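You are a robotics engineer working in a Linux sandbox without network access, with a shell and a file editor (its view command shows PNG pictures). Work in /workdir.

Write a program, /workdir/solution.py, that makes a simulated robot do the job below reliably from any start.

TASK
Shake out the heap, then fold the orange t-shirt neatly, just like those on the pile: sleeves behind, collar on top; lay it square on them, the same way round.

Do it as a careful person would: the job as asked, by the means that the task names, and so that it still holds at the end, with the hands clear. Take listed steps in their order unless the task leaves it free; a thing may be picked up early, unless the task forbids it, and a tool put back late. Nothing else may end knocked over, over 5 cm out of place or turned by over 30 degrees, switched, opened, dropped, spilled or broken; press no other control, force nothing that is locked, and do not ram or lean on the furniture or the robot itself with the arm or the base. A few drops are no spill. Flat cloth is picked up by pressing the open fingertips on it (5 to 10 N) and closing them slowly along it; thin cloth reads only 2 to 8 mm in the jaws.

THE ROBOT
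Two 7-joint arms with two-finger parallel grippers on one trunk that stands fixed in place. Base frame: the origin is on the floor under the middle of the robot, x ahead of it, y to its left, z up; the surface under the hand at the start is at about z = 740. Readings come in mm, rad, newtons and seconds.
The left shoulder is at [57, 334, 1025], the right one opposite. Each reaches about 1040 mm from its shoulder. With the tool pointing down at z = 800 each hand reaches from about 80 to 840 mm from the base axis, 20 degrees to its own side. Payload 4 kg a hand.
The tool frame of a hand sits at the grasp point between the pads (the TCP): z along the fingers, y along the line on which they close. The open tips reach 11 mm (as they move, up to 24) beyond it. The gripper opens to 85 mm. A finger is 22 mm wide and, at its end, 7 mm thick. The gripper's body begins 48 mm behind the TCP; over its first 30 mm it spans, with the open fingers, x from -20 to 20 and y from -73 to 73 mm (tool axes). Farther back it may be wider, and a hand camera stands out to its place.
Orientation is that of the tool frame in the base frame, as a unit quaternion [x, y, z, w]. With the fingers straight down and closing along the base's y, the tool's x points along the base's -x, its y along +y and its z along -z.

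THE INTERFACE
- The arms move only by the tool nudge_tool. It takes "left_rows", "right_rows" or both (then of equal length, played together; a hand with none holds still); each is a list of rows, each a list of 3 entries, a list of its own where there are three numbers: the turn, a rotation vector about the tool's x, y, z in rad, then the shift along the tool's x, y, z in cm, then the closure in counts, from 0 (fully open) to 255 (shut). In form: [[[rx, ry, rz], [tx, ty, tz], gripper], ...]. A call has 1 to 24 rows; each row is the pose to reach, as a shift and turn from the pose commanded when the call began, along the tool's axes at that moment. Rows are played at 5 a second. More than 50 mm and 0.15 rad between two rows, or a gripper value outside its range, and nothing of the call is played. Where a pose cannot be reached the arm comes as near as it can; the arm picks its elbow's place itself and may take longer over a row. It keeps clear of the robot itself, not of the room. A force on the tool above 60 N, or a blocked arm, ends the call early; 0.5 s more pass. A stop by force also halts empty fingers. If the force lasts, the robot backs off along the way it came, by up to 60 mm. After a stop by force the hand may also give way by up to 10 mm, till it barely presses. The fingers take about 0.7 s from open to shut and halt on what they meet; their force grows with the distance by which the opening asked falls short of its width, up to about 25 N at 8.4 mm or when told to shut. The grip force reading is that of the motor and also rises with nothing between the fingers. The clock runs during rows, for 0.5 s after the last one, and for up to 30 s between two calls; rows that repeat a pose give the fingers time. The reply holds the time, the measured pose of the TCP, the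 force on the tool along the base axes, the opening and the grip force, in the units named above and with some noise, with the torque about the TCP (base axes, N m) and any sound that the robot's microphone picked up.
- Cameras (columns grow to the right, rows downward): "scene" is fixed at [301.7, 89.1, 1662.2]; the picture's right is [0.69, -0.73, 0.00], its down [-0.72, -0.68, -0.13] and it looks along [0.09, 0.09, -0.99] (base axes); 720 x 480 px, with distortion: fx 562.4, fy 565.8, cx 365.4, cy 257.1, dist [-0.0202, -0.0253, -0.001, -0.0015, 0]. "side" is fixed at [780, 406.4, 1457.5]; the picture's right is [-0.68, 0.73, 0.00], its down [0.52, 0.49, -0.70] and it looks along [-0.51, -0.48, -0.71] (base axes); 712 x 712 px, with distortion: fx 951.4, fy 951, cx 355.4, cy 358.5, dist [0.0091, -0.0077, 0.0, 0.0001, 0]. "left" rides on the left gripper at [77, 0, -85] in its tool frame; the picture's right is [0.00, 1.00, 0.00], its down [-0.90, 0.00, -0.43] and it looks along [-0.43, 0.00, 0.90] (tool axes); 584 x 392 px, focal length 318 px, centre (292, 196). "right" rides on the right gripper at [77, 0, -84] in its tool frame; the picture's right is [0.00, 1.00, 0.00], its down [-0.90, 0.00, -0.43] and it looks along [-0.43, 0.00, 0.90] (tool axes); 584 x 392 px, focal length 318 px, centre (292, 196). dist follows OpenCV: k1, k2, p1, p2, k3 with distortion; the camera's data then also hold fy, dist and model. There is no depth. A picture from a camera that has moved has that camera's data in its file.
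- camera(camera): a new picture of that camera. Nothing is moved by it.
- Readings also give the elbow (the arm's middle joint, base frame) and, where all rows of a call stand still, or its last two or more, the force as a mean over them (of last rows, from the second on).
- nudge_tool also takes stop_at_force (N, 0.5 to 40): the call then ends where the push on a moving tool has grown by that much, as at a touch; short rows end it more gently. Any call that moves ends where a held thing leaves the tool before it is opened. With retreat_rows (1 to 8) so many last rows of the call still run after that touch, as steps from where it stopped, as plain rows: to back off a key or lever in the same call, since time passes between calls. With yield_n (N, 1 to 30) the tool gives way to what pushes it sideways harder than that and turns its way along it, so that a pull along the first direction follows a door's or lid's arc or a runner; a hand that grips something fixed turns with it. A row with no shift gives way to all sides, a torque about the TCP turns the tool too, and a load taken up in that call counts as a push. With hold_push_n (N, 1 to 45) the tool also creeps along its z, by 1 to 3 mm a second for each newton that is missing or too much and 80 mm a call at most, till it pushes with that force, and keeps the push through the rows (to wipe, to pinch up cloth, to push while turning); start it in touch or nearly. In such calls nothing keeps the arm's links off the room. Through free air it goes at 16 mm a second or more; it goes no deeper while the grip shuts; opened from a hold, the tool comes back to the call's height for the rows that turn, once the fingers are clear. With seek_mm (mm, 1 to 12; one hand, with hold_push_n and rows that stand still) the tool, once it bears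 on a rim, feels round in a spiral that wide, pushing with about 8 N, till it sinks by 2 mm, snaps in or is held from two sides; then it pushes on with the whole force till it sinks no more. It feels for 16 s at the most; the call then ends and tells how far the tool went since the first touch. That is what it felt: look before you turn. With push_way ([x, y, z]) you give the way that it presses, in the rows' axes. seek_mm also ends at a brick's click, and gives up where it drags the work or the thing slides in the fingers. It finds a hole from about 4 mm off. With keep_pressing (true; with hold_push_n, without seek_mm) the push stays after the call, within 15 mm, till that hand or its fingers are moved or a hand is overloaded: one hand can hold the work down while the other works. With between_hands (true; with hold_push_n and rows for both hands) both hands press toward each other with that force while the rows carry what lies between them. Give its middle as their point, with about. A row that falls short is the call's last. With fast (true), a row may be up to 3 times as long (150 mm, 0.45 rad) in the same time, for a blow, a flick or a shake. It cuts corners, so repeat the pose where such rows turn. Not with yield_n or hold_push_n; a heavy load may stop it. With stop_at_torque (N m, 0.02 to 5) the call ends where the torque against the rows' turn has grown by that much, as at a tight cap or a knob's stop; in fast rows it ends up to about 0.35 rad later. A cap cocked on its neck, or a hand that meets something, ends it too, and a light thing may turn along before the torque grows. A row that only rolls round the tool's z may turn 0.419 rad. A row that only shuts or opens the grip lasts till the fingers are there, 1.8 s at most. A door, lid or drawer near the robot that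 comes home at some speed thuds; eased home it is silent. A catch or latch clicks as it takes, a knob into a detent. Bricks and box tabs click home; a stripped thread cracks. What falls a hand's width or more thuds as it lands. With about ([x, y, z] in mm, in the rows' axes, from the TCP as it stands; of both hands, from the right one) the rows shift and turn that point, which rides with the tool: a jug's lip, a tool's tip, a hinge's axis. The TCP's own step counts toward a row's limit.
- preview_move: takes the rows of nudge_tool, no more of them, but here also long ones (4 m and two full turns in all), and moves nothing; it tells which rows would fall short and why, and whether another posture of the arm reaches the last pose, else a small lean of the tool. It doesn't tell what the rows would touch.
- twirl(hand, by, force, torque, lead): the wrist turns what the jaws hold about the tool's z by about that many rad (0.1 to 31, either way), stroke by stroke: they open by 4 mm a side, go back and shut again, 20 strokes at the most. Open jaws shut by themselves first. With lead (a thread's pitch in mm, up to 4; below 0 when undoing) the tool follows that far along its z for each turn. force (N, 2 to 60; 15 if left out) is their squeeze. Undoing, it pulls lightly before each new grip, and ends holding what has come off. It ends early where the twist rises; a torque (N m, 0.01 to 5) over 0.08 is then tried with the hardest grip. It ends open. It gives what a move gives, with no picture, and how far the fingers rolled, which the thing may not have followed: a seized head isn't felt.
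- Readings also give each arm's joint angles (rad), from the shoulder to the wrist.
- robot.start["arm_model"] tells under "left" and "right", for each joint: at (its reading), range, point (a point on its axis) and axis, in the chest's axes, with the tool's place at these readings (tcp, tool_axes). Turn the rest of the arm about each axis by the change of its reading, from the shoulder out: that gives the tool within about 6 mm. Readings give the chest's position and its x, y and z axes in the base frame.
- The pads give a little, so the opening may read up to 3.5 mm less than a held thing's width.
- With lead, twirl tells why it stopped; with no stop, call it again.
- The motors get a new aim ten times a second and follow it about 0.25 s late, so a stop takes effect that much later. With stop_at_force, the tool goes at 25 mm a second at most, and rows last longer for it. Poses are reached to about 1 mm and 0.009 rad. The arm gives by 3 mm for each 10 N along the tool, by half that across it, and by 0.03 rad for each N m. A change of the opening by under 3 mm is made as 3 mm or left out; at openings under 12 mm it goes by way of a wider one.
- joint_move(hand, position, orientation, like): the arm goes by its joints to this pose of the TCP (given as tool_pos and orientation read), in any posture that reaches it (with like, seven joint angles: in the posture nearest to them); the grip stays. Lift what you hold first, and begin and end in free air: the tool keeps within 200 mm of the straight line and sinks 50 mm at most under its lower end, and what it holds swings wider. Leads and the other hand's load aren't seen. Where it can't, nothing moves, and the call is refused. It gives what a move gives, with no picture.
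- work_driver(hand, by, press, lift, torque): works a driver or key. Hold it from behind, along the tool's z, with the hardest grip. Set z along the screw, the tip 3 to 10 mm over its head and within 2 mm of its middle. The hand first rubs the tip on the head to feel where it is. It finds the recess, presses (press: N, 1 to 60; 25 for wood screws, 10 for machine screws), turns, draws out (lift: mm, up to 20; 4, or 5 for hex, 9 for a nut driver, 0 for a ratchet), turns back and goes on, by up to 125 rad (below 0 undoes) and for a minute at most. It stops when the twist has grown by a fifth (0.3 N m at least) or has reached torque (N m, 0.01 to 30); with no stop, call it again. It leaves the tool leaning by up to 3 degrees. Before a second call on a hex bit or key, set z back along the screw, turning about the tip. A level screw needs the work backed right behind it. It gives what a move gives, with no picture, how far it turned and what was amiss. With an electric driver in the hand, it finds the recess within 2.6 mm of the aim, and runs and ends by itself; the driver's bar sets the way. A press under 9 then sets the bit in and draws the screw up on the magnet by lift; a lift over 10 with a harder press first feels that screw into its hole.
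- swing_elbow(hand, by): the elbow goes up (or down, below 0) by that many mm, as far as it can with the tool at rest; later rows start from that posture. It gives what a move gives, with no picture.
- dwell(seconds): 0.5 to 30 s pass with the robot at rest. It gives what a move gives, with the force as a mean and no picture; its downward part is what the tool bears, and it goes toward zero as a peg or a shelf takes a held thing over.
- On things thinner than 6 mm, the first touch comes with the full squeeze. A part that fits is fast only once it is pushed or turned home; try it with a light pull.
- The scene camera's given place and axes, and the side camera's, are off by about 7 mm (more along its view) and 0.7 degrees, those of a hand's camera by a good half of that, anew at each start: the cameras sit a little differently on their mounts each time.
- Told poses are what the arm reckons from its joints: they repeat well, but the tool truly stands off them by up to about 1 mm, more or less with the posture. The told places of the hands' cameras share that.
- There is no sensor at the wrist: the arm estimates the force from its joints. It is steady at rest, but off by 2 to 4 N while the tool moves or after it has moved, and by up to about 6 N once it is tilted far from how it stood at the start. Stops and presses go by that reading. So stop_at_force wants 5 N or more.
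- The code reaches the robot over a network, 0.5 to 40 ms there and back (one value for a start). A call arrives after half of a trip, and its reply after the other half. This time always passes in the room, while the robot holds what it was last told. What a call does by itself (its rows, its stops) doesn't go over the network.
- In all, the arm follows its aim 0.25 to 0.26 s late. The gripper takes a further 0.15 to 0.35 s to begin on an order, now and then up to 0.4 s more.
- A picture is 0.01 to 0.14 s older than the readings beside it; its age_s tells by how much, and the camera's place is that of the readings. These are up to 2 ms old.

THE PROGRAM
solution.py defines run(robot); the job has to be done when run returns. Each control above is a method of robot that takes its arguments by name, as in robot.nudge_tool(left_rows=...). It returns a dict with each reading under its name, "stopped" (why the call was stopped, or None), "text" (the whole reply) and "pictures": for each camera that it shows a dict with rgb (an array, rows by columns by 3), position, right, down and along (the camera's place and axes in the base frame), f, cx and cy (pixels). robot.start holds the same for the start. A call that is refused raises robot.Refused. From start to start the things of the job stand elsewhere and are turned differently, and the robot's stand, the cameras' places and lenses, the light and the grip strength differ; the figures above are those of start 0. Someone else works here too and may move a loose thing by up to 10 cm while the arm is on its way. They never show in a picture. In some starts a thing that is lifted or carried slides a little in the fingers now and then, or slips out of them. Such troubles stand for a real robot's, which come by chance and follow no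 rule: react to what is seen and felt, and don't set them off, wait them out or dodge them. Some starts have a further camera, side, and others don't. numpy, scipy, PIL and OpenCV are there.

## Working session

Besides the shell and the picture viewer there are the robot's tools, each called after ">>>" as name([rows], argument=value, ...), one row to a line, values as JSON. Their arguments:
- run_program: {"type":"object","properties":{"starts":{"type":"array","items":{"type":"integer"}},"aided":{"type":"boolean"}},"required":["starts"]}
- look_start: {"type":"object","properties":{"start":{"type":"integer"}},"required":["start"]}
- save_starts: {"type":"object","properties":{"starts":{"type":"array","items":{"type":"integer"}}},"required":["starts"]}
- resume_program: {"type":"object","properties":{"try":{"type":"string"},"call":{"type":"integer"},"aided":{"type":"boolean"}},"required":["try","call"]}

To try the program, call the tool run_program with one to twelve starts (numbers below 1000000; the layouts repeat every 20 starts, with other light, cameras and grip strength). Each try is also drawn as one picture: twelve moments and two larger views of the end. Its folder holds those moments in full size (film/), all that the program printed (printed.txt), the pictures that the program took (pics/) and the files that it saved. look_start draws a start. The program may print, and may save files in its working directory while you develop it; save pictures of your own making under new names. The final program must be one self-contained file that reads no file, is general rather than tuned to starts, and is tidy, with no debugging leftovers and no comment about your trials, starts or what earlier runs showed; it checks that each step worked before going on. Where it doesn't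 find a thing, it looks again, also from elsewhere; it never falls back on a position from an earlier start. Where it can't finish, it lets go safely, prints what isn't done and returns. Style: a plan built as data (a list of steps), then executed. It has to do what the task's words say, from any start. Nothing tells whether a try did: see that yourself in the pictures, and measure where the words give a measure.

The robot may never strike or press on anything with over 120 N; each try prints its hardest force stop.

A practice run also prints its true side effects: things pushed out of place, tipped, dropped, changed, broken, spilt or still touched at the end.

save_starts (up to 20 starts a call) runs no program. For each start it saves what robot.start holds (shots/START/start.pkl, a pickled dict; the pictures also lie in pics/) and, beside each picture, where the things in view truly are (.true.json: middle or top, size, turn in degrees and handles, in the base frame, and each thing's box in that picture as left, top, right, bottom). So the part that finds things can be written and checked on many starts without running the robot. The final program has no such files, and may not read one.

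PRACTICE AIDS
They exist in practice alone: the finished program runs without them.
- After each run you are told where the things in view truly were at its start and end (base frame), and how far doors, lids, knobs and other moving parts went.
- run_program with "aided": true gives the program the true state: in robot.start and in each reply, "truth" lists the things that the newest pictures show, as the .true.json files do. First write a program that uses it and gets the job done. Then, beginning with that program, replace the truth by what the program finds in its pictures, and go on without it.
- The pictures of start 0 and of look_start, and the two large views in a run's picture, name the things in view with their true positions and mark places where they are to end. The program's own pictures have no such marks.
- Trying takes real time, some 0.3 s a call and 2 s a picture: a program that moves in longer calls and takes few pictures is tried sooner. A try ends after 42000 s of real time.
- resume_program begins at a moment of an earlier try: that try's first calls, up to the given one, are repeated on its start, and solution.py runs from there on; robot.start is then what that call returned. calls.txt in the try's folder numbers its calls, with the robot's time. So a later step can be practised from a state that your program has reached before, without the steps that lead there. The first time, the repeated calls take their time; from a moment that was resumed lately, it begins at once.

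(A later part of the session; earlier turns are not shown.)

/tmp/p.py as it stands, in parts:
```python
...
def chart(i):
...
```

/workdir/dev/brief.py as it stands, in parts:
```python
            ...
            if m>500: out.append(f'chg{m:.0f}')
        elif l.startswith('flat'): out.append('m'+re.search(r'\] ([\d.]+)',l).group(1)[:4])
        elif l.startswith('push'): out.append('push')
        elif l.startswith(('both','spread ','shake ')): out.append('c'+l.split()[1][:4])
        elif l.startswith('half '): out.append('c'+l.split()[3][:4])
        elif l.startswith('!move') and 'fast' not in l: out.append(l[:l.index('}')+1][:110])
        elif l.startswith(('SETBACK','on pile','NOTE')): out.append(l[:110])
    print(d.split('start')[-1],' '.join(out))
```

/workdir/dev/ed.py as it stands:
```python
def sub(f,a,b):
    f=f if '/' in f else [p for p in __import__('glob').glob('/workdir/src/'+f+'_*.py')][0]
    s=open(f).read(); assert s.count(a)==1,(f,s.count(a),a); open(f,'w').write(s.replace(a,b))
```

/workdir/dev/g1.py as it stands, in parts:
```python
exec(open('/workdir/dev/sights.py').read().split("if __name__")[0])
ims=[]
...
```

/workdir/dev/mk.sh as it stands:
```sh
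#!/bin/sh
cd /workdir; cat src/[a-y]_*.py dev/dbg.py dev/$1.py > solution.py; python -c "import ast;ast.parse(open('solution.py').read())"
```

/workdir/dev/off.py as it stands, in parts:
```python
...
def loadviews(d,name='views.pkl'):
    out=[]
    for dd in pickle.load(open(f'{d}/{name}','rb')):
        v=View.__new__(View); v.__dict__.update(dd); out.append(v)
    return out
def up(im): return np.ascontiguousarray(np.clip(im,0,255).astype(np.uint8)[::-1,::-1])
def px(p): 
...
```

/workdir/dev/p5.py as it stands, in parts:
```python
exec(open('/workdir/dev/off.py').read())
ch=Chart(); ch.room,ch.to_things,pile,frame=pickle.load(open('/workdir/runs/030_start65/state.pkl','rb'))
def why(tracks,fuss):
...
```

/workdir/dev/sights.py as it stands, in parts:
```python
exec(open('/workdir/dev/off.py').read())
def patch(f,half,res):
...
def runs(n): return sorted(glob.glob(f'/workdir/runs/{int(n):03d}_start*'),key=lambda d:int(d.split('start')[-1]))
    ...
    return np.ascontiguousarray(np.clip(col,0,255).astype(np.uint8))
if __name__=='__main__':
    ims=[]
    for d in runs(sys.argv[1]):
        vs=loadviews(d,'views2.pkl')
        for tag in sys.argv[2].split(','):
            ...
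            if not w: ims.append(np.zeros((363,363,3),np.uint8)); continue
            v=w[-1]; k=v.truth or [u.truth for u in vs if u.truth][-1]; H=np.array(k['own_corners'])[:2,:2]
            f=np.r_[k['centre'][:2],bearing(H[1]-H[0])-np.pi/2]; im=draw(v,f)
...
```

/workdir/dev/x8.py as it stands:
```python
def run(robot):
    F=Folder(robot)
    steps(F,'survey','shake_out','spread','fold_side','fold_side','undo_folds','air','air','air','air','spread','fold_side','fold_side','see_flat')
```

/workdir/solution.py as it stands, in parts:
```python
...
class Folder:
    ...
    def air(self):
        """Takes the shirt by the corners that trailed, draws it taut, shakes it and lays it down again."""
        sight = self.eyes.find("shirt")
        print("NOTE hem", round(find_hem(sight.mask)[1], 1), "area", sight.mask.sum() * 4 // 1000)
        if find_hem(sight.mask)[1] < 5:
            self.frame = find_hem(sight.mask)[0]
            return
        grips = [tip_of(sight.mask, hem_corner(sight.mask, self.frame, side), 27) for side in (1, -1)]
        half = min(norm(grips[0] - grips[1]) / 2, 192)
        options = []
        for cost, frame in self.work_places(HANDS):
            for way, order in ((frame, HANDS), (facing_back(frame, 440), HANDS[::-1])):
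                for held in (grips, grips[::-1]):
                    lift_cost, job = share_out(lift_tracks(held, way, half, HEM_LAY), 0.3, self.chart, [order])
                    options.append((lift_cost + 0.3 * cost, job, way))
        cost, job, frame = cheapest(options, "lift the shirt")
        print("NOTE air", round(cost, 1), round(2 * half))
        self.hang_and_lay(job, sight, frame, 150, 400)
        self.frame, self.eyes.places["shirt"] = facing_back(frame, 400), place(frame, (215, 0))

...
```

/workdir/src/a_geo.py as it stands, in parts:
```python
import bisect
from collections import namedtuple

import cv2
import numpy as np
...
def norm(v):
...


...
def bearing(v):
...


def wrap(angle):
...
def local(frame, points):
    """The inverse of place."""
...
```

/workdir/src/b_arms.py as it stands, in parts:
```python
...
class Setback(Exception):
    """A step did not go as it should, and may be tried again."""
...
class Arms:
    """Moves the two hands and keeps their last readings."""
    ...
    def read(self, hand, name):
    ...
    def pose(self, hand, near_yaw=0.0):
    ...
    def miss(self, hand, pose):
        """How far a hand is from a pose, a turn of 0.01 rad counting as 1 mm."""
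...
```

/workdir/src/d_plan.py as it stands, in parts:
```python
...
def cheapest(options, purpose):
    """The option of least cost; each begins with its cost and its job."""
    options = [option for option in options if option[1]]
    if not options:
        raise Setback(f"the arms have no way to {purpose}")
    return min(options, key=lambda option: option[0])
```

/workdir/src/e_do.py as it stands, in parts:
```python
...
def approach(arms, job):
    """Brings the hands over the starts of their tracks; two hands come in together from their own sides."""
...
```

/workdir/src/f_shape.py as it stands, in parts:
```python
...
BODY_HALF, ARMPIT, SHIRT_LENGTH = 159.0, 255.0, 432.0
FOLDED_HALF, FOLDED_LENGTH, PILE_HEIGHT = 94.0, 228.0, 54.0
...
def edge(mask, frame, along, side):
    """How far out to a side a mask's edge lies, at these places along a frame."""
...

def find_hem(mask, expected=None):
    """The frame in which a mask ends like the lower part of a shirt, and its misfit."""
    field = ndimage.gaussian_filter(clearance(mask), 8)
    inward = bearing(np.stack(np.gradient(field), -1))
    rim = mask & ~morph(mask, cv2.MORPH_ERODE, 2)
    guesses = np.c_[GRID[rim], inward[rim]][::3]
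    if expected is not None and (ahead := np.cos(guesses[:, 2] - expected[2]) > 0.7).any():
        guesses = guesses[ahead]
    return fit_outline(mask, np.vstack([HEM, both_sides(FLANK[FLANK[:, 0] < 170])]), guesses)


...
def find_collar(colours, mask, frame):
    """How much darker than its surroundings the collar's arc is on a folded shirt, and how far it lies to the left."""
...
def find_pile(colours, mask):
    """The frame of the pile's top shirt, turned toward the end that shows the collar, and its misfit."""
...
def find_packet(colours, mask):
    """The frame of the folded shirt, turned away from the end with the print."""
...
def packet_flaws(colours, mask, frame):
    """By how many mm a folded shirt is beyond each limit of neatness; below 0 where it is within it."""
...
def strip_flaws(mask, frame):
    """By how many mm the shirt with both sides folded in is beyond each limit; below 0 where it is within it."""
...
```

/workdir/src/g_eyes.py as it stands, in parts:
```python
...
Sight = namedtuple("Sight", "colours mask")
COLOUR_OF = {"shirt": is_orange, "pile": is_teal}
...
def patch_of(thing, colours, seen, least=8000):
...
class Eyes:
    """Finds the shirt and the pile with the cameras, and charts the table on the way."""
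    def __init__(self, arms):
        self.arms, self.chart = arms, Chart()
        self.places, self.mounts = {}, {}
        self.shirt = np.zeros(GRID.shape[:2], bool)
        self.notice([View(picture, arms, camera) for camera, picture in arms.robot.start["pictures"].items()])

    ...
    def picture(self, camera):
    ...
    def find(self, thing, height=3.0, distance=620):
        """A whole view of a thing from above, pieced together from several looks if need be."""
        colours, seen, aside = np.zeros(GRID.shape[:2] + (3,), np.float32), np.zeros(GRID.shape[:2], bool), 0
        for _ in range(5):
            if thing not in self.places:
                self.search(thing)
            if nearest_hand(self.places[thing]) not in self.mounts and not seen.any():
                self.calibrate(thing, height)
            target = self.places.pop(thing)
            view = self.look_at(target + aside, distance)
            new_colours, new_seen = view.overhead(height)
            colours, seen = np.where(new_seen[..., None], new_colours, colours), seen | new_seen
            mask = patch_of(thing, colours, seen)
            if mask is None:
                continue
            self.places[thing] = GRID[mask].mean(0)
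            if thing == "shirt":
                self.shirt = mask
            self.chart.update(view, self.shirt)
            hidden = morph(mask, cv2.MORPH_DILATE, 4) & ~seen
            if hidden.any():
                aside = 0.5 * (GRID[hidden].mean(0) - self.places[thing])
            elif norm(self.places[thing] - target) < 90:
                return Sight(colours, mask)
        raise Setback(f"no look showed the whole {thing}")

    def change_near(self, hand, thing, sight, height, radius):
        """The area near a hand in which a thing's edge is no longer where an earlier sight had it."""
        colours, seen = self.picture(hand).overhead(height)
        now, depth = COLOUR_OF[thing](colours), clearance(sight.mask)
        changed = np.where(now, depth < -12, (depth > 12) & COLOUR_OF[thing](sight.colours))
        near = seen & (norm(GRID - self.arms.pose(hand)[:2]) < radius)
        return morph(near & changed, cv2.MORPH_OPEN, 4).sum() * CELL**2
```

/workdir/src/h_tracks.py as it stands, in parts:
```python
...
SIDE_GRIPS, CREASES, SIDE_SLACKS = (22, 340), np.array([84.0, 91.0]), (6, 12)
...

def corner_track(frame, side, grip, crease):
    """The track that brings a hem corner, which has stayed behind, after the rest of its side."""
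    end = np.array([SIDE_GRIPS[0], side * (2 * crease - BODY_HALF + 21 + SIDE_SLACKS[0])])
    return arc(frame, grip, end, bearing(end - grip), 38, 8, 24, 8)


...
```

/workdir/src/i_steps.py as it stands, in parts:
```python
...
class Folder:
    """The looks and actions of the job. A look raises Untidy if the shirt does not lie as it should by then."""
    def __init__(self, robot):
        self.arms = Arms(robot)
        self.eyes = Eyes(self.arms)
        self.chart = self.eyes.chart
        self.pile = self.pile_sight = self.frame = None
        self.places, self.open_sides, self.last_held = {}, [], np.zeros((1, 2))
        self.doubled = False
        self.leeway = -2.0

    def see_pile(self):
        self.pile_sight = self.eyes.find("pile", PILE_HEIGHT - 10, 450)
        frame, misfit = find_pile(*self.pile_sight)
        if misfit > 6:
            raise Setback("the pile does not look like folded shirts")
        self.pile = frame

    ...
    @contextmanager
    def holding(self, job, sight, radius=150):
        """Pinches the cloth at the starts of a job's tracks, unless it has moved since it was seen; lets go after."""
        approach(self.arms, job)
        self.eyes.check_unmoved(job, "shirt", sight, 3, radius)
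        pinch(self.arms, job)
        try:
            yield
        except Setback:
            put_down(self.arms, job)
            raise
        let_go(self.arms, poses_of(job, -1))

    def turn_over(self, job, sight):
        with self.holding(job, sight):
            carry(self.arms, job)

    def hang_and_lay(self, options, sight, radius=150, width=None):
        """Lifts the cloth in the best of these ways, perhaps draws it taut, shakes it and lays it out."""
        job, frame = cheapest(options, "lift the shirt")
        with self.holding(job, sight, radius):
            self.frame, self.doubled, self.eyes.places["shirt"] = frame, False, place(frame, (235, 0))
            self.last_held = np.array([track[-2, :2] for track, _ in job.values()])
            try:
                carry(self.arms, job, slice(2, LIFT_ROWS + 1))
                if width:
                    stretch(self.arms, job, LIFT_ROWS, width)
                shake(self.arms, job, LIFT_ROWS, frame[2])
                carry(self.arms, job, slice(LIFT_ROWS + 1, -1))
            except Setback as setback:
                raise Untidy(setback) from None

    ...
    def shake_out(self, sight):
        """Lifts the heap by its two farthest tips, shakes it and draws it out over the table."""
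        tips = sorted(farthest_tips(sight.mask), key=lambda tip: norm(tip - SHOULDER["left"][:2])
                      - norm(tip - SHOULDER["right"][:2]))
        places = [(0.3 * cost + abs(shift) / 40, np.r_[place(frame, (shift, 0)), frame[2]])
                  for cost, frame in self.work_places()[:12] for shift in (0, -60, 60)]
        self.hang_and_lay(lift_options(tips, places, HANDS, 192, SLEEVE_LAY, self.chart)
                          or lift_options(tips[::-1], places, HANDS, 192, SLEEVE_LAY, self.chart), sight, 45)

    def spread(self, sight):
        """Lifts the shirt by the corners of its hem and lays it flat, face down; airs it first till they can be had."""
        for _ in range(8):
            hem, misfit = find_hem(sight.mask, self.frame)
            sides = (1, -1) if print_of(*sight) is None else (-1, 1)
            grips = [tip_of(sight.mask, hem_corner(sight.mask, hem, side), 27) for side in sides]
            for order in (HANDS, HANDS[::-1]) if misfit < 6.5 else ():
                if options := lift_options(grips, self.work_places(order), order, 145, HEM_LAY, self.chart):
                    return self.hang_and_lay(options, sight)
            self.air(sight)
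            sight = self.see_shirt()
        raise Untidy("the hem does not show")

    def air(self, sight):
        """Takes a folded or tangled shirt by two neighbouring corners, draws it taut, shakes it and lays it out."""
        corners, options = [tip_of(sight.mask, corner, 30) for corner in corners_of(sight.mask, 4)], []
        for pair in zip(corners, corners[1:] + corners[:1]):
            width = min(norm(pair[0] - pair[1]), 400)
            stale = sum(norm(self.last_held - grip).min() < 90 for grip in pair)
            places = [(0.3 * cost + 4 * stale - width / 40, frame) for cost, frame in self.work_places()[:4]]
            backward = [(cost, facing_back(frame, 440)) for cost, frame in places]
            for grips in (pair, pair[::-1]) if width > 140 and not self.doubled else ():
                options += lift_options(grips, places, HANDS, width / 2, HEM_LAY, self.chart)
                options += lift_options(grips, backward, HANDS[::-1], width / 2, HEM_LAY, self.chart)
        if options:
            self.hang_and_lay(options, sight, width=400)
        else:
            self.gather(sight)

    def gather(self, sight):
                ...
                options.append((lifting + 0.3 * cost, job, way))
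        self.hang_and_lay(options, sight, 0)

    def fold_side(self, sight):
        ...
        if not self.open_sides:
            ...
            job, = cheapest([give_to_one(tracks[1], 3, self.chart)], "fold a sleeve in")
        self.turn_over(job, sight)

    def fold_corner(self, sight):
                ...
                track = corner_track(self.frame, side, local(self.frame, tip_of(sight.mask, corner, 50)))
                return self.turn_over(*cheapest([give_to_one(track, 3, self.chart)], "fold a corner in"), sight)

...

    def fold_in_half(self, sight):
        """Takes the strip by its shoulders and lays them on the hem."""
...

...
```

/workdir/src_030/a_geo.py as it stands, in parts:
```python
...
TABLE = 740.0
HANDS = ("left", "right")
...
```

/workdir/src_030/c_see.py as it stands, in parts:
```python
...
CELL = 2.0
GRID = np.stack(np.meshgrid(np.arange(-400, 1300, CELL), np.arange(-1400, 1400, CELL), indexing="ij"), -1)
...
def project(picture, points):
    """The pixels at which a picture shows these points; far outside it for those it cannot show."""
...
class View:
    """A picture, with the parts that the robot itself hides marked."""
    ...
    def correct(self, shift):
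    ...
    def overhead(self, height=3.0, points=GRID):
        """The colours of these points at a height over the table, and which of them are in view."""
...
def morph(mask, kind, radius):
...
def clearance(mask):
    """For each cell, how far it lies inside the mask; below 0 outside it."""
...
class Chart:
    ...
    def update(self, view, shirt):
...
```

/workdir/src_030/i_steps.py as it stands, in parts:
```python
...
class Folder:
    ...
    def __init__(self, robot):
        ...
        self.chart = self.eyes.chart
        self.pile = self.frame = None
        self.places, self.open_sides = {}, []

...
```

```bash
cd /workdir; python - <<'E'
exec(open('/workdir/dev/ed.py').read())
sub('a','from collections import namedtuple\n','from collections import namedtuple\nfrom contextlib import contextmanager, suppress\n')
sub('d','"""The option of least cost; each begins with its cost and its job."""','"""The option of least cost, without that cost; each begins with its cost and its job."""')
sub('d','return min(options, key=lambda option: option[0])','return min(options, key=lambda option: option[0])[1:]')
sub('h','def corner_track(frame, side, grip, crease):','def corner_track(frame, side, grip):')
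sub('h','side * (2 * crease - BODY_HALF + 21','side * (2 * CREASES[0] - BODY_HALF + 21')
sub('f','def find_hem(mask, expected=None):','def find_hem(mask):')
sub('f','''    if expected is not None and (ahead := np.cos(guesses[:, 2] - expected[2]) > 0.7).any():
        guesses = guesses[ahead]
''','')
s=open('/workdir/src/g_eyes.py').read()
open('/workdir/src/g_eyes.py','w').write(s[:s.index('    def change_near')]+'''    def check_unmoved(self, hand, reaches):
        """Makes sure that near a hand the things' edges are where they were seen; once doubted, a new look is trusted."""
        view, distance = self.picture(hand), norm(GRID - self.arms.pose(hand)[:2])
        for thing, reach in reaches.items():
            sight, height = self.sights[thing]
            colours, seen = view.overhead(height)
            depth, play = clearance(sight.mask), 14 + height / 4
            changed = np.where(COLOUR_OF[thing](colours), depth < -play, (depth > play) & COLOUR_OF[thing](sight.colours))
            area = morph(changed & seen & (distance < reach), cv2.MORPH_OPEN, 4).sum() * CELL**2
            if area > 2200 and norm(self.doubted - self.places[thing]) > 10:
                self.doubted = self.places[thing]
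                raise Setback(f"the {thing} seems to have been moved")
''')
sub('g','''self.places, self.mounts = {}, {}
''','''self.places, self.mounts, self.sights, self.doubted = {}, {}, {}, np.zeros(2)
''')
sub('g','''                return Sight(colours, mask)
''','''                self.sights[thing] = Sight(colours, mask), height
                return Sight(colours, mask)
''')
sub('i','''    def holding(self, job, sight, radius=150):
        """Pinches the cloth at the starts of a job's tracks, unless it has moved since it was seen; lets go after."""
        approach(self.arms, job)
        self.eyes.check_unmoved(job, "shirt", sight, 3, radius)
''','''    def holding(self, job, **reaches):
        """Pinches the cloth at the starts of a job's tracks, unless things near by have moved; lets go afterwards."""
        approach(self.arms, job)
        for hand in job:
            self.eyes.check_unmoved(hand, reaches)
''')
sub('i','''    def turn_over(self, job, sight):
        with self.holding(job, sight):''','''    def turn_over(self, job):
        with self.holding(job, shirt=150):''')
sub('i','options, sight, radius=150, width=None','options, reach=150, width=None')
sub('i','self.holding(job, sight, radius)','self.holding(job, shirt=reach)')
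sub('i','self.chart), sight, 45)','self.chart), reach=45)')
sub('i','find_hem(sight.mask, self.frame)','find_hem(sight.mask)')
sub('i','self.hang_and_lay(options, sight)','self.hang_and_lay(options)')
sub('i','self.hang_and_lay(options, sight, width=400)','self.hang_and_lay(options, reach=70, width=400)')
sub('i','self.hang_and_lay(options, sight, 0)','self.hang_and_lay(options, reach=45)')
sub('i','''in")
        self.turn_over(job, sight)''','''in")
        self.turn_over(job)''')
sub('i','corner in"), sight)','corner in"))')
sub('i','''half")
        self.turn_over(job, sight)''','''half")
        self.turn_over(job)''')
sub('i','''        with self.holding(job, sight):
            self.eyes.check_unmoved(job, "pile", self.pile_sight, PILE_HEIGHT - 10, 0)
''','''        with self.holding(job, shirt=150, pile=250):
''')
sub('i','''        self.pile_sight = self.eyes.find("pile", PILE_HEIGHT - 10, 450)
        frame, misfit = find_pile(*self.pile_sight)
''','''        frame, misfit = find_pile(*self.eyes.find("pile", PILE_HEIGHT - 10, 450))
''')
sub('i','self.pile = self.pile_sight = self.frame','self.pile = self.frame')
E
cp dev/dbg.py dev/dbg_old.py; cat > dev/dbg.py <<'E'


import time, pickle
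_log=open('log.txt','w'); _t=[time.time()]
def print(*a): _log.write(' '.join(map(str,a))+'\n'); _log.flush()
np.set_printoptions(suppress=True,linewidth=200,precision=2)
def show(arms,tag=''):
    l=arms.reading; t=time.time(); d=t-_t[0]; _t[0]=t
    print(f'[{d:3.0f}]',tag,'t',l['time_s'],*[f"{h[0]} p{np.round(arms.pose(h)[:3]).astype(int)} F{l[h+'_ft_force']} w{l[h+'_width']}" for h in HANDS])
def shirt_truth(rep):
    t=rep.get('truth')
    if isinstance(t,dict): t=t.get('things',t)
    for k in t or []:
        if 'orange' in k['name']: return k
_views=[]; _tag=['']; _F=[]
def _picture(self,camera):
    rep=self.arms.robot.camera(camera=camera); v=View(rep['pictures'][camera],self.arms,camera); v.correct(self.mounts.get(camera,np.zeros(2)))
    v.truth=shirt_truth(rep); v.tag=_tag[0]; v.camera=camera; v.tip=self.arms.pose(camera) if camera in HANDS else None; v.look=None; _views.append(v.__dict__); return v
Eyes.picture=_picture
_move=Arms.move
def _logged(self,paths,fast=False,**k):
    r=_move(self,paths,fast,**k); m={h:round(self.miss(h,np.atleast_2d(p)[-1])) for h,p in paths.items()}
    if r or max(m.values())>14: print('   !move',r and r.split(';')[0],m,'fast' if fast or k else '',*[self.read(h,'joint angles') for h in paths])
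    return r
Arms.move=_logged
def _traced(name):
    f=globals()[name]
    def g(arms,*a,**k):
        try: return f(arms,*a,**k)
        finally: show(arms,name)
    globals()[name]=g
for _n in ('approach','press','pinch','carry','shake','let_go','stretch','put_down'): _traced(_n)
_cheapest=cheapest
def cheapest(options,purpose):
    r=_cheapest(options,purpose); print('cost',round(min(o[0] for o in options if o[1]),1),purpose,{h:(t[0,:2].round(),s) for h,(t,s) in r[0].items()},*r[1:]); return r
_find_shirt=find_shirt
def find_shirt(m,g):
    r=_find_shirt(m,g); a=np.array([20,60,100,160,220,280,330,370]); print('flat',r[0],r[1],r[2],'L',edge(m,r[0],a,1),'R',edge(m,r[0],a,-1)); return r
_find_hem=find_hem
def find_hem(m):
    r=_find_hem(m); print('NOTE hem',round(float(r[1]),1)); return r
_judge=Folder.judge
def _judged(self,flaws):
    print('NOTE',str([int(round(v)) for v in flaws.values()]).replace(' ',''))
    if len(flaws)>5: print('on pile',local(self.pile,self.frame).round(),round(np.degrees(wrap(self.frame[2]-self.pile[2])),1))
    _judge(self,flaws)
Folder.judge=_judged
def _noted(name):
    f=getattr(Folder,name)
    def g(self,*a,**k):
        if name.startswith('see'):
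            try: return f(self,*a,**k)
            finally: _views[-1].update(look=name,frame=None if self.frame is None else self.frame.copy(),pile=self.pile)
        print('NOTE',name); return f(self,*a,**k)
    g.__name__=name; setattr(Folder,name,g)
for _n in ('air','gather','see_shirt','see_flat','see_packet','see_pile'): _noted(_n)
def _step(s):
    def look(F):
        _F[:]=[F]; _tag[0]=s.act.__name__; print('==',_tag[0]); return getattr(F,s.look.__name__)()
    return Step(s.name,look,s.act)
PLAN=[_step(s) for s in PLAN]
_run=run
def run(robot):
    try: _run(robot)
    finally:
        F=_F[0]; pickle.dump((F.chart.room,F.chart.to_things,F.pile,F.frame),open('state.pkl','wb'))
        for v in _views: v['picture']=dict(v['picture'],rgb=cv2.imencode('.png',v['picture']['rgb'])[1]); v['clear']=cv2.imencode('.png',v['clear'])[1]
        pickle.dump(_views,open('views2.pkl','wb'))
E
python - <<'E'
exec(open('/workdir/dev/ed.py').read())
sub('/workdir/dev/off.py','out.append(v)\n','''out.append(v)
        if v.picture['rgb'].ndim<3: v.picture['rgb']=cv2.imdecode(v.picture['rgb'],-1); v.clear=cv2.imdecode(v.clear,-1)
''')
sub('/workdir/dev/brief.py',"('both','spread ','shake ')","('cost',)")
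sub('/workdir/dev/brief.py',"""elif l.startswith(('SETBACK','on pile','NOTE')): out.append(l[:110])""","""elif l.startswith(('on pile','NOTE','Not done')): out.append(l[:110].replace('NOTE ',''))
        elif l.startswith('While'): out.append('**'+l.split(': ',1)[1][:110]+'**')""")
sub('/workdir/dev/brief.py',".group(1)[:4]",".group(1)[:3]")
E
echo > dev/none.py; dev/mk.sh none
cat > dev/g3.py <<'E'
exec(open('/workdir/dev/sights.py').read().split("if __name__")[0])
r=lambda f:[int(round(v)) for v in f.values()]
for n in sys.argv[1].split(','):
  for d in runs(n):
    vs=[v for v in loadviews(d,'views2.pkl') if v.camera in HANDS and v.tip[2]-TABLE>220 and v.truth]; pile=pickle.load(open(d+'/state.pkl','rb'))[2]; out=[]
    def sight(tag,i,h):
        w=[v for v in vs if v.tag==tag and abs(project(v.picture,np.array(v.truth['centre'],float))-(292,150)).max()<80]
        if not w: return None,None,None
        col,seen=w[i].overhead(h); return w[i],col,patch_of('shirt',col,seen)
    v,c,m=sight('spread',0,3)
    if v: f,mis=find_hem(m); out+=['hem',round(float(mis),1),int(norm(f[:2]-np.array(v.truth['own_corners'])[:2,:2].mean(0)))]
    v,c,m=sight('undo_folds' if n=='31' else 'fold_in_half',0,5)
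    if v:
        H=np.array(v.truth['own_corners'])[:2,:2].mean(0); f,mis,o=find_shirt(m,np.r_[H,bearing(np.array(v.truth['neck'][:2])-H)]); out+=['strip',round(float(mis),1),o,r(strip_flaws(m,f))]
    for tag,i,h in (('line_up',0,12),('inspect',-1,66)):
        v,c,m=sight(tag,i,h)
        if v:
            try: f=find_packet(c,m)
            except Setback: continue
            out+=[tag,r(packet_flaws(c,m,f)),round(100*float(find_collar(c,m,f)[0]),1)]
            if h>20: L=local(pile,GRID[m]); out+=[(L.max(0)-(114,94)).round(),(L.min(0)+(114,94)).round(),round(np.degrees(wrap(f[2]-pile[2])),1)]
    print(d[-11:].replace('_start',' '),*out)
E
python dev/g3.py 29,30,31
```

```text
029 49 hem 1.5 7 strip 3.7 [] [1, -3, -21] line_up [-18, -30, -7, -8, -17] 4.3
029 50 hem 2.9 10 strip 4.0 [] [-9, -8, -12] line_up [-14, 25, -43, 8, 3] 5.1
029 51 hem 1.9 6 strip 3.1 [] [-22, -14, -16] line_up [-23, -18, -27, -12, -23] 5.3 inspect [-23, -13, -28, -10, -15] 5.6 [ 0. 11.] [-11.  -9.] 4.1
029 52 hem 2.8 18 strip 4.4 [] [9, -6, -7] line_up [-23, -35, -9, -11, -9] 4.3 inspect [-25, -19, -24, -11, 1] 5.9 [-0.  5.] [-5. -6.] 6.2
029 53 hem 2.1 6 strip 3.6 [] [0, -11, -17] line_up [-19, -28, -11, -8, 3] 2.7 inspect [-19, -14, -22, -4, -5] 2.8 [-8. 12.] [-4. -3.] 4.3
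029 54 hem 2.3 10 strip 3.9 [] [-9, -14, 2]
029 55 hem 1.3 4
029 56 hem 1.4 10 strip 2.4 [] [-22, -14, 0] line_up [-19, -21, -26, -12, -9] 5.9 inspect [-24, -5, -40, -11, -15] 4.1 [-8. 13.] [ -7. -12.] 4.2
029 57 hem 3.0 6 strip 7.3 [] [8, -1, -16] line_up [-16, -24, -12, -3, -19] 4.0 inspect [-10, 15, -25, 20, -21] 2.7 [-4. 49.] [-4. -9.] -86.8
029 58 hem 1.1 8 strip 2.4 [] [-6, -13, -17]
029 59
029 60 hem 1.1 6 strip 2.2 [] [-25, -13, -11] line_up [-14, -18, -27, -12, -13] 5.8 inspect [-14, -5, -33, -7, -21] 6.1 [-4.  8.] [-14. -12.] 3.8
030 62 hem 2.4 11 strip 2.8 [] [-19, -4, -17] line_up [-2, -7, -30, -7, -15] 3.1 inspect [-3, 19, -49, -4, -15] 3.7 [ 1. 28.] [-14. -17.] 3.8
030 63 hem 5.2 21 strip 1.6 [] [-21, -11, -19] line_up [-16, -24, -22, -12, -19] 4.1 inspect [-20, -8, -34, -8, -25] 3.2 [-6. 11.] [-5. -6.] 4.6
030 65 hem 2.8 9
030 66 hem 1.4 7 strip 2.5 [] [-13, 14, -13] line_up [-22, 12, -42, 1, 5] 4.4 inspect [-24, 5, -48, -11, -21] 4.7 [-5. 14.] [ -1. -16.] 0.9
030 67 hem 1.4 7 strip 2.6 [] [-18, -5, -12] line_up [-22, -1, -29, 1, -25] 4.0 inspect [-19, 4, -28, 5, -19] 4.6 [-12.  23.] [-2. -7.] 4.3
030 69 hem 1.7 10 strip 4.2 [] [-23, 9, -10] line_up [-24, 37, -72, -6, -9] 5.4 inspect [-24, 31, -67, -6, -11] 6.2 [-1. 26.] [  0. -31.] 3.7
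030 70 hem 4.0 37 strip 3.6 [] [-17, -12, -5] line_up [-21, -21, -17, -10, -3] 4.0 inspect [-14, -8, -23, -3, -7] 4.7 [ 2. 20.] [-17.  -2.] 9.0
030 72 hem 2.4 23 strip 4.0 [] [-17, -14, -18]
030 74 hem 2.4 14 strip 3.3 [] [-24, 6, -3] line_up [-12, 17, -51, -2, -19] 5.6
030 75 hem 2.5 12 strip 3.2 [] [-11, -1, -18] line_up [-23, 8, -50, -11, -15] 5.2 inspect [-23, 15, -59, -11, -23] 4.9 [ 1. 19.] [ -2. -24.] -3.2
030 76 hem 1.5 8 strip 2.1 [] [-13, -10, -2] line_up [-19, -24, -21, -13, -5] 4.9 inspect [-24, -18, -25, -10, -9] 4.9 [-4.  4.] [ -9. -21.] 8.0
030 78 hem 1.6 5 strip 1.9 [] [-23, -11, -23] line_up [-22, 10, -50, -10, -23] 5.4 inspect [-24, 15, -51, -5, -17] 5.2 [-5. 21.] [ -0. -23.] 5.4
031 62 hem 2.8 9
031 66 hem 1.6 7 strip 3.0 [] [-8, -7, -15]
031 69 hem 2.0 9 strip 5.0 [] [-8, -13, -5]
031 70 hem 1.8 19 strip 2.8 [] [-18, -13, -3]
031 74 hem 2.3 11 strip 6.8 [] [-15, -12, -2]
031 75 hem 2.6 9 strip 5.5 [] [-16, -15, 1]
031 76 hem 1.2 7 strip 6.8 [] [-7, -13, 5]
031 78 hem 1.8 5 strip 2.6 [] [-16, -11, -19]
```

```bash
cd /workdir; for s in 69 70 74 75 76 78; do echo S$s; grep -E "^both|^flat|^corner|pinch|carry" runs/031_start$s/log.txt | sed -n '7,$p' | sed '/^\[/d' | head -5 | sed -E 's/([0-9]\.[0-9])[0-9]{3,}/\1/g; s/array//g; s/ +/ /g' | cut -c1-170; done; sed -n '/== fold_side/,/== undo/p' runs/031_start76/log.txt | grep -E "^\[" | head -5 | cut -c1-150
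```

```text
S69
flat [ 444.59 -587.76 0.69] 3.3 L [157. 159. 160. 160. 161. 189. 208. 182.] R [161. 163. 161. 160. 161. 208. 198. 173.]
both 100.0 None -1 [161. 190.] [84. 91.]
corner [106. 153. 142. 125. 111. 95. 83. 85. 85. 84. 86. 87. 87.] [ 38.87 -152.97]
flat [ 445.52 -587.39 0.71] 2.5 L [156. 159. 159. 158. 159. 187. 202. 176.] R [80. 84. 87. 86. 84. 86. 86. 86.]
both 1.4 [([0.79, 0. , 0. , 0.45]), ([-2.62, 0.3 , 0. , 0.45])] 1 [155. 201.] [82.89 94.58]
S70
flat [ 569.81 -332.8 1.43] 3.2 L [155. 156. 158. 158. 159. 195. 200. 182.] R [157. 158. 158. 158. 158. 185. 201. 171.]
both 1.0 [([-2.36, 0. , 0. , 0.45]), ([0. , 0. , 0. , 0.45])] -1 [157. 197.] [84. 91.]
flat [ 582.16 -324.86 1.49] 2.2 L [157. 158. 159. 158. 159. 194. 196. 175.] R [67. 68. 69. 68. 69. 70. 70. 67.]
both 0.3 [([0. , 0. , 0. , 0.45]), ([-3.14, -0.3 , 0. , 0.45])] 1 [157. 193.] [92. 99.]
S74
flat [ 359.24 -477.35 -0.02] 4.9 L [158. 159. 160. 162. 165. 195. 200. 191.] R [159. 160. 159. 159. 162. 202. 199. 180.]
both 100.0 None -1 [161. 193.] [84. 91.]
corner [136. 146. 135. 121. 110. 104. 103. 101. 100. 100. 101. 103. 106.] [ 18.73 -151.27]
flat [ 359.06 -478.17 0. ] 5.1 L [157. 159. 158. 158. 160. 188. 192. 184.] R [ 94. 96. 97. 99. 99. 99. 99. 101.]
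both 1.0 [([2.62, 0. , 0. , 0.45]), ([-2.62, 0.3 , 0. , 0.45])] 1 [157. 192.] [77.44 87.21]
S75
flat [ 326.47 -614.06 0.59] 4.4 L [161. 161. 163. 164. 166. 205. 212. 185.] R [164. 162. 160. 160. 159. 192. 202. 185.]
both 100.0 None -1 [165. 197.] [84. 91.]
corner [115. 155. 140. 123. 110. 97. 97. 97. 97. 97. 99. 102. 102.] [ 37.79 -155.33]
flat [ 322.88 -611.94 0.6 ] 3.9 L [159. 158. 158. 158. 158. 199. 204. 178.] R [94. 93. 94. 96. 96. 96. 96. 97.]
both 2.0 [([0.79, 0. , 0. , 0.45]), ([-2.88, 0.3 , 0. , 0.9 ])] 1 [160. 199.] [77.96 89.51]
S76
flat [679.32 207. -1.67] 2.5 L [162. 158. 158. 158. 160. 194. 195. 171.] R [159. 159. 159. 158. 160. 207. 192. 173.]
both 1.8 [([-1.83, 0. , 0. , 0.45]), ([-0.79, 0. , 0. , 0.45])] 1 [162. 195.] [84. 91.]
flat [675.33 214.11 -1.65] 3.9 L [49. 58. 64. 69. 70. 72. 75. 74.] R [159. 157. 158. 159. 160. 205. 193. 177.]
both 0.3 [([0.26, 0. , 0. , 0.45]), ([-3.14, 0. , 0. , 0.45])] -1 [159. 192.] [92. 94.91]
flat [681.69 224.6 -1.6 ] 5.2 L [123. 148. 147. 147. 142. 214. 195. 158.] R [156. 157. 158. 158. 159. 211. 236. 185.]
S78
flat [396.9 605.35 -0.83] 2.1 L [160. 159. 159. 159. 159. 192. 194. 176.] R [161. 160. 160. 160. 160. 204. 211. 167.]
both 100.0 None 1 [159. 193.] [84. 91.]
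corner [ 85. 157. 151. 137. 120. 108. 101. 96. 95. 95. 95. 95. 92.] [ 32.28 159.6 ]
flat [381.12 601.97 -0.77] 1.5 L [90. 92. 93. 93. 92. 93. 94. 89.] R [158. 158. 158. 158. 161. 206. 212. 170.]
both 1.1 [([0., 0., 0., 0.]), ([2.62, 0. , 0. , 0.9 ])] -1 [158. 197.] [78.66 91.13]
[ 19] approach t 161.8 l p[829 169 854] F[2.0, -0.9, -1.2] w38.0 r p[ 829 -150  854] F[0.1, -1.9, -1.2] w38.5
[  9] press t 163.6 l p[830 170 744] F[-0.6, -1.3, 2.9] w38.0 r p[ 831 -150  746] F[-0.4, -2.0, 2.9] w38.5
[ 32] pinch t 166.5 l p[810 170 744] F[0.0, -2.2, 2.8] w5.2 r p[ 811 -147  745] F[1.1, 1.3, 3.0] w4.8
[ 39] carry t 168.8 l p[716 182 753] F[0.7, -1.8, 0.8] w4.8 r p[ 671 -134  755] F[-0.4, 0.9, -0.9] w4.8
[ 26] let_go t 170.9 l p[693 184 890] F[0.5, 0.0, -0.9] w22.0 r p[ 648 -131  893] F[-1.4, -0.9, -1.7] w21.5
```

```bash
cd /workdir && ls && ls src dev && wc -l src/*.py && cat src/a_geo.py src/b_arms.py
```

```text
dev
log.txt
pics
runs
shots
solution.py
src
src_027
src_030
start0
view
dev:
brief.py
charts.py
dbg.py
dbg_old.py
e1.py
e10.py
e11.py
e12.py
e13.py
e14.py
e15.py
e16.py
e17.py
e2.py
e3.py
e4.py
e5.py
e6.py
e7.py
e8.py
e9.py
ed.py
finals.py
g1.py
g2.py
g3.py
kin.py
lay20.py
layouts.py
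lib0.py
lib1.py
lib1b.py
mk.sh
none.py
off.py
p0.py
p1.py
p2.py
p3.py
p4.py
p5.py
p6.py
room.py
s1.py
seq.py
shots.py
show.py
sights.py
stages.py
strips.py
t1.py
t2.py
t3.py
top.py
util.py
v1.py
v2.py
v3.py
x1.py
x2.py
x3.py
x4.py
x5.py
x6.py
x7.py
x8.py
y1.py

src:
a_geo.py
b_arms.py
c_see.py
d_plan.py
e_do.py
f_shape.py
g_eyes.py
h_tracks.py
i_steps.py
j_run.py
  142 src/a_geo.py
  101 src/b_arms.py
  164 src/c_see.py
  106 src/d_plan.py
  117 src/e_do.py
  187 src/f_shape.py
  106 src/g_eyes.py
  177 src/h_tracks.py
  263 src/i_steps.py
   53 src/j_run.py
 1416 total
import bisect
from collections import namedtuple
from contextlib import contextmanager, suppress

import cv2
import numpy as np
from scipy import ndimage
from scipy.optimize import least_squares
from scipy.spatial.transform import Rotation
from scipy.stats import theilslopes

# ---------------------------------------------------------------- geometry
# A hand's pose is [x, y, z, yaw, lean_x, lean_y, opening]: the place of the
# fingertips, the bearing of the camera's side and the lean of the fingers away
# from straight down. The jaws close across the yaw.

TABLE = 740.0
HANDS = ("left", "right")
SIDE = {"left": 1, "right": -1}
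OTHER = {"left": "right", "right": "left"}
SHOULDER = {hand: np.array([60.0, 330.0 * SIDE[hand], 1025.0]) for hand in HANDS}
UPPER_ARM, FOREARM, WRIST = 420.8, 314.3, 309.4
JOINT_LIMITS = np.array([3.05, 2.2, 3.05, 2.53, 3.05, 2.04, 3.05])
OPEN = 85.0
ACROSS = np.pi / 2
UP = np.array([0.0, 0.0, 1.0])


def norm(v):
    return np.linalg.norm(v, axis=-1)


def unit(v):
    return v / np.maximum(norm(v), 1e-9)[..., None]


def heading(angle):
    return np.stack([np.cos(angle), np.sin(angle)], -1)


def bearing(v):
    return np.arctan2(v[..., 1], v[..., 0])


def wrap(angle):
    return (angle + np.pi) % (2 * np.pi) - np.pi


def lattice(*axes):
    return np.stack(np.meshgrid(*axes), -1).reshape(-1, len(axes))


def place(frame, points):
    """Points given as (along, to the left of) a frame [x, y, angle], in base coordinates."""
    frame, points = np.asarray(frame, float), np.asarray(points, float)
    return (frame[..., :2] + points[..., :1] * heading(frame[..., 2])
            + points[..., 1:2] * heading(frame[..., 2] + np.pi / 2))


def local(frame, points):
    """The inverse of place."""
    return place([0, 0, -frame[2]], np.asarray(points, float)[..., :2] - frame[:2])


def facing_back(frame, along):
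    """The frame that stands this far along another and points the other way."""
    return np.r_[place(frame, (along, 0)), frame[2] + np.pi]


def turn(axis, angle):
    """Rotation matrices about the y (1) or z (2) axis."""
    i, j = (axis + 1) % 3, (axis + 2) % 3
    matrix = np.zeros(np.shape(angle) + (3, 3))
    matrix[..., axis, axis] = 1
    matrix[..., i, i] = matrix[..., j, j] = np.cos(angle)
    matrix[..., j, i] = np.sin(angle)
    matrix[..., i, j] = -matrix[..., j, i]
    return matrix


def tool_axes(pose):
    way = bearing(pose[..., 4:6])
    return (turn(2, way) @ turn(1, -norm(pose[..., 4:6])) @ turn(2, pose[..., 3] - way)) * [1, -1, -1]


def tip_length(opening):
    """How far the fingertips reach beyond the TCP."""
    return 24.3 - 57.15 * (1 - np.sqrt(1 - ((opening / 2 - 5) / 57.15) ** 2))


def tcp_of(pose):
    return pose[..., :3] - tool_axes(pose)[..., 2] * tip_length(pose[..., 6:7])


def posture(hand, pose, swivel):
    """Joint angles, elbow and spare reach at these poses, the elbow swung out by swivel."""
    axes, shoulder, side = tool_axes(pose), SHOULDER[hand], SIDE[hand]
    wrist = tcp_of(pose) - WRIST * axes[..., 2]
    span, line = norm(wrist - shoulder), unit(wrist - shoulder)
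    above = unit(UP - line * line[..., 2:])
    swivel = np.asarray(swivel, float)[..., None]
    bend = above * np.cos(swivel) + side * np.cross(above, line) * np.sin(swivel)
    cosine = np.clip((UPPER_ARM**2 + span**2 - FOREARM**2) / (2 * UPPER_ARM * span), -1, 1)[..., None]
    upper = line * cosine + bend * np.sqrt(1 - cosine**2)
    elbow = shoulder + UPPER_ARM * upper
    angles, link = [], np.eye(3)
    for way in (upper, unit(wrist - elbow), axes[..., 2]):
        way = np.einsum("...ji,...j->...i", link, way)
        angles += [bearing(way), np.arccos(np.clip(way[..., 2], -1, 1))]
        link = link @ turn(2, angles[-2]) @ turn(1, angles[-1])
    angles.append(bearing(np.einsum("...ji,...j->...i", link, -axes[..., 0])))
    joints = np.stack(angles, -1) * [-side, 1, side, 1, side, 1, side]
    backward = np.abs(joints[..., :1]) + np.abs(joints[..., 2:3]) > np.pi
    joints[..., :3] = np.where(backward, wrap(joints[..., :3] * [1, -1, 1] + [np.pi, 0, np.pi]), joints[..., :3])
    return joints, elbow, UPPER_ARM + FOREARM - span


def strain(joints, spare):
    """0 for an easy posture, 1 or more for one that is too near a limit."""
    room = (JOINT_LIMITS - np.abs(joints)).min(-1)
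    return np.maximum(np.maximum((0.5 - room) / 0.35, (60 - spare) / 45), 0)


TOOL_BALLS = np.array([[0, 0, 5, 20], [0, 0, -30, 32], [0, 30, -65, 36], [0, -30, -65, 36],
                       [70, 0, -100, 36], [0, 0, -120, 48], [0, 0, -180, 50], [0, 0, -245, 50]], float)
BALL_RADII = np.r_[TOOL_BALLS[:, 3], np.full(9, 55.0), np.full(3, 62.0)]


def arm_balls(hand, tcp, axes, elbow):
    """The middles of the balls that enclose an arm, from the fingers to the foot."""
    shoulder, wrist = SHOULDER[hand], tcp - WRIST * axes[..., 2]
    balls = [tcp + axes @ ball[:3] for ball in TOOL_BALLS]
    balls += [wrist + (elbow - wrist) * part for part in (0, 0.25, 0.5, 0.75)]
    balls += [elbow + (shoulder - elbow) * part for part in (0, 0.2, 0.4, 0.6, 0.8)]
    balls += [shoulder - UP * drop for drop in (0, 70, 140)]
    return np.stack(np.broadcast_arrays(*balls), -2)


def arm_gap(left, right):
    """The free distance between two arms' balls."""
    squares = (left**2).sum(-1)[..., None] + (right**2).sum(-1)[..., None, :] - 2 * left @ np.swapaxes(right, -1, -2)
    return (np.sqrt(np.maximum(squares, 0)) - BALL_RADII[:, None] - BALL_RADII).min((-1, -2))


# ------------------------------------------------------------------ motion

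class Setback(Exception):
    """A step did not go as it should, and may be tried again."""


class Untidy(Setback):
    """The shirt does not lie as it should by now, and has to be laid flat again."""


def parked(hand):
    return np.array([380, 430 * SIDE[hand], 1080, 0, 0.3, 0, OPEN])


class Arms:
    """Moves the two hands and keeps their last readings."""

    def __init__(self, robot):
        self.robot, self.reading = robot, robot.start
        self.opening = dict.fromkeys(HANDS, OPEN)

    def read(self, hand, name):
        return np.array(self.reading[f"{hand}_{name}"], float)

    def axes(self, hand):
        return Rotation.from_quat(self.read(hand, "orientation")).as_matrix()

    def balls(self, hand):
        return arm_balls(hand, self.read(hand, "tool_pos"), self.axes(hand), self.read(hand, "elbow"))

    def pose(self, hand, near_yaw=0.0):
        axes, opening = self.axes(hand), self.opening[hand]
        lean = unit(axes[:2, 2]) * np.arccos(np.clip(-axes[2, 2], -1, 1))
        upright = Rotation.from_rotvec([-lean[1], lean[0], 0]).apply(axes[:, 0])
        tip = self.read(hand, "tool_pos") + axes[:, 2] * tip_length(opening)
        return np.r_[tip, near_yaw + wrap(bearing(upright) - near_yaw), lean, opening]

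    def rows(self, hand, poses):
        tcp, axes = self.read(hand, "tool_pos"), self.axes(hand)
        turns = Rotation.from_matrix(axes.T @ tool_axes(poses)).as_rotvec()
        shifts = (tcp_of(poses) - tcp) @ axes / 10
        closures = np.round(255 * (1 - poses[:, 6] / OPEN))
        return [[a.tolist(), b.tolist(), int(c)] for a, b, c in zip(turns, shifts, closures)]

    def move(self, paths, fast=False, **stops):
        """Takes each hand through its poses, the hands in step. Tells why it stopped, if it did."""
        paths = {hand: np.atleast_2d(path) for hand, path in paths.items()}
        paths = {hand: np.vstack([self.pose(hand, path[0, 3]), path]) for hand, path in paths.items()}
        counts = 1
        for path in paths.values():
            steps = np.diff(path, axis=0)
            turning = np.hypot(np.abs(steps[:, 3]) + 0.3 * norm(steps[:, 4:6]), norm(steps[:, 4:6]))
            needed = np.maximum(norm(np.diff(tcp_of(path), axis=0)) / 44, turning / 0.13) / (3 if fast else 1)
            counts = np.maximum(counts, np.ceil(needed).astype(int))
        marks = np.concatenate([leg + np.arange(1, n + 1) / n for leg, n in enumerate(counts)])
        for first in range(0, len(marks), 24):
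            poses = {hand: np.stack([np.interp(marks[first:first + 24], np.arange(len(path)), column)
                                     for column in path.T], -1) for hand, path in paths.items()}
            try:
                self.reading = self.robot.nudge_tool(
                    fast=fast, **stops, **{f"{hand}_rows": self.rows(hand, part) for hand, part in poses.items()})
            except self.robot.Refused as refusal:
                return f"refused: {refusal}"
            self.opening.update({hand: part[-1, 6] for hand, part in poses.items()})
            if self.reading["stopped"]:
                return self.reading["stopped"]
            if any(self.miss(hand, part[-1]) > 90 for hand, part in poses.items()):
                return "a hand fell short"
        return None

    def miss(self, hand, pose):
        """How far a hand is from a pose, a turn of 0.01 rad counting as 1 mm."""
        off = Rotation.from_matrix(self.axes(hand).T @ tool_axes(pose)).magnitude()
        return norm(self.read(hand, "tool_pos") - tcp_of(pose)) + 100 * off

    def travel(self, hand, pose, swivel=0.4, slack=60):
        """Takes an empty hand through free air to a pose, with its elbow within slack of its place."""
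        joints, elbow, _ = posture(hand, pose, swivel)

        def there():
            angles = self.read(hand, "joint angles")
            return (self.miss(hand, pose) < 8 and norm(self.read(hand, "elbow") - elbow) < slack
                    and np.abs(angles - joints).max() < slack / 40 and abs(angles[0]) + abs(angles[2]) < 3.8)

        if not there() and abs(joints[6] - self.read(hand, "joint angles")[6]) < 2.0:
            self.move({hand: [pose, pose]}, fast=True)
        if not there():
            try:
                self.reading = self.robot.joint_move(
                    hand=hand, position=tcp_of(pose).tolist(), like=joints.tolist(),
                    orientation=Rotation.from_matrix(tool_axes(pose)).as_quat().tolist())
            except self.robot.Refused as refusal:
                if self.miss(hand, pose) > 25:
                    raise Setback(f"the {hand} arm found no way: {refusal}")
        if self.opening[hand] != pose[6]:
            self.move({hand: pose})

    def park(self, hand):
        self.travel(hand, parked(hand), slack=400)
```

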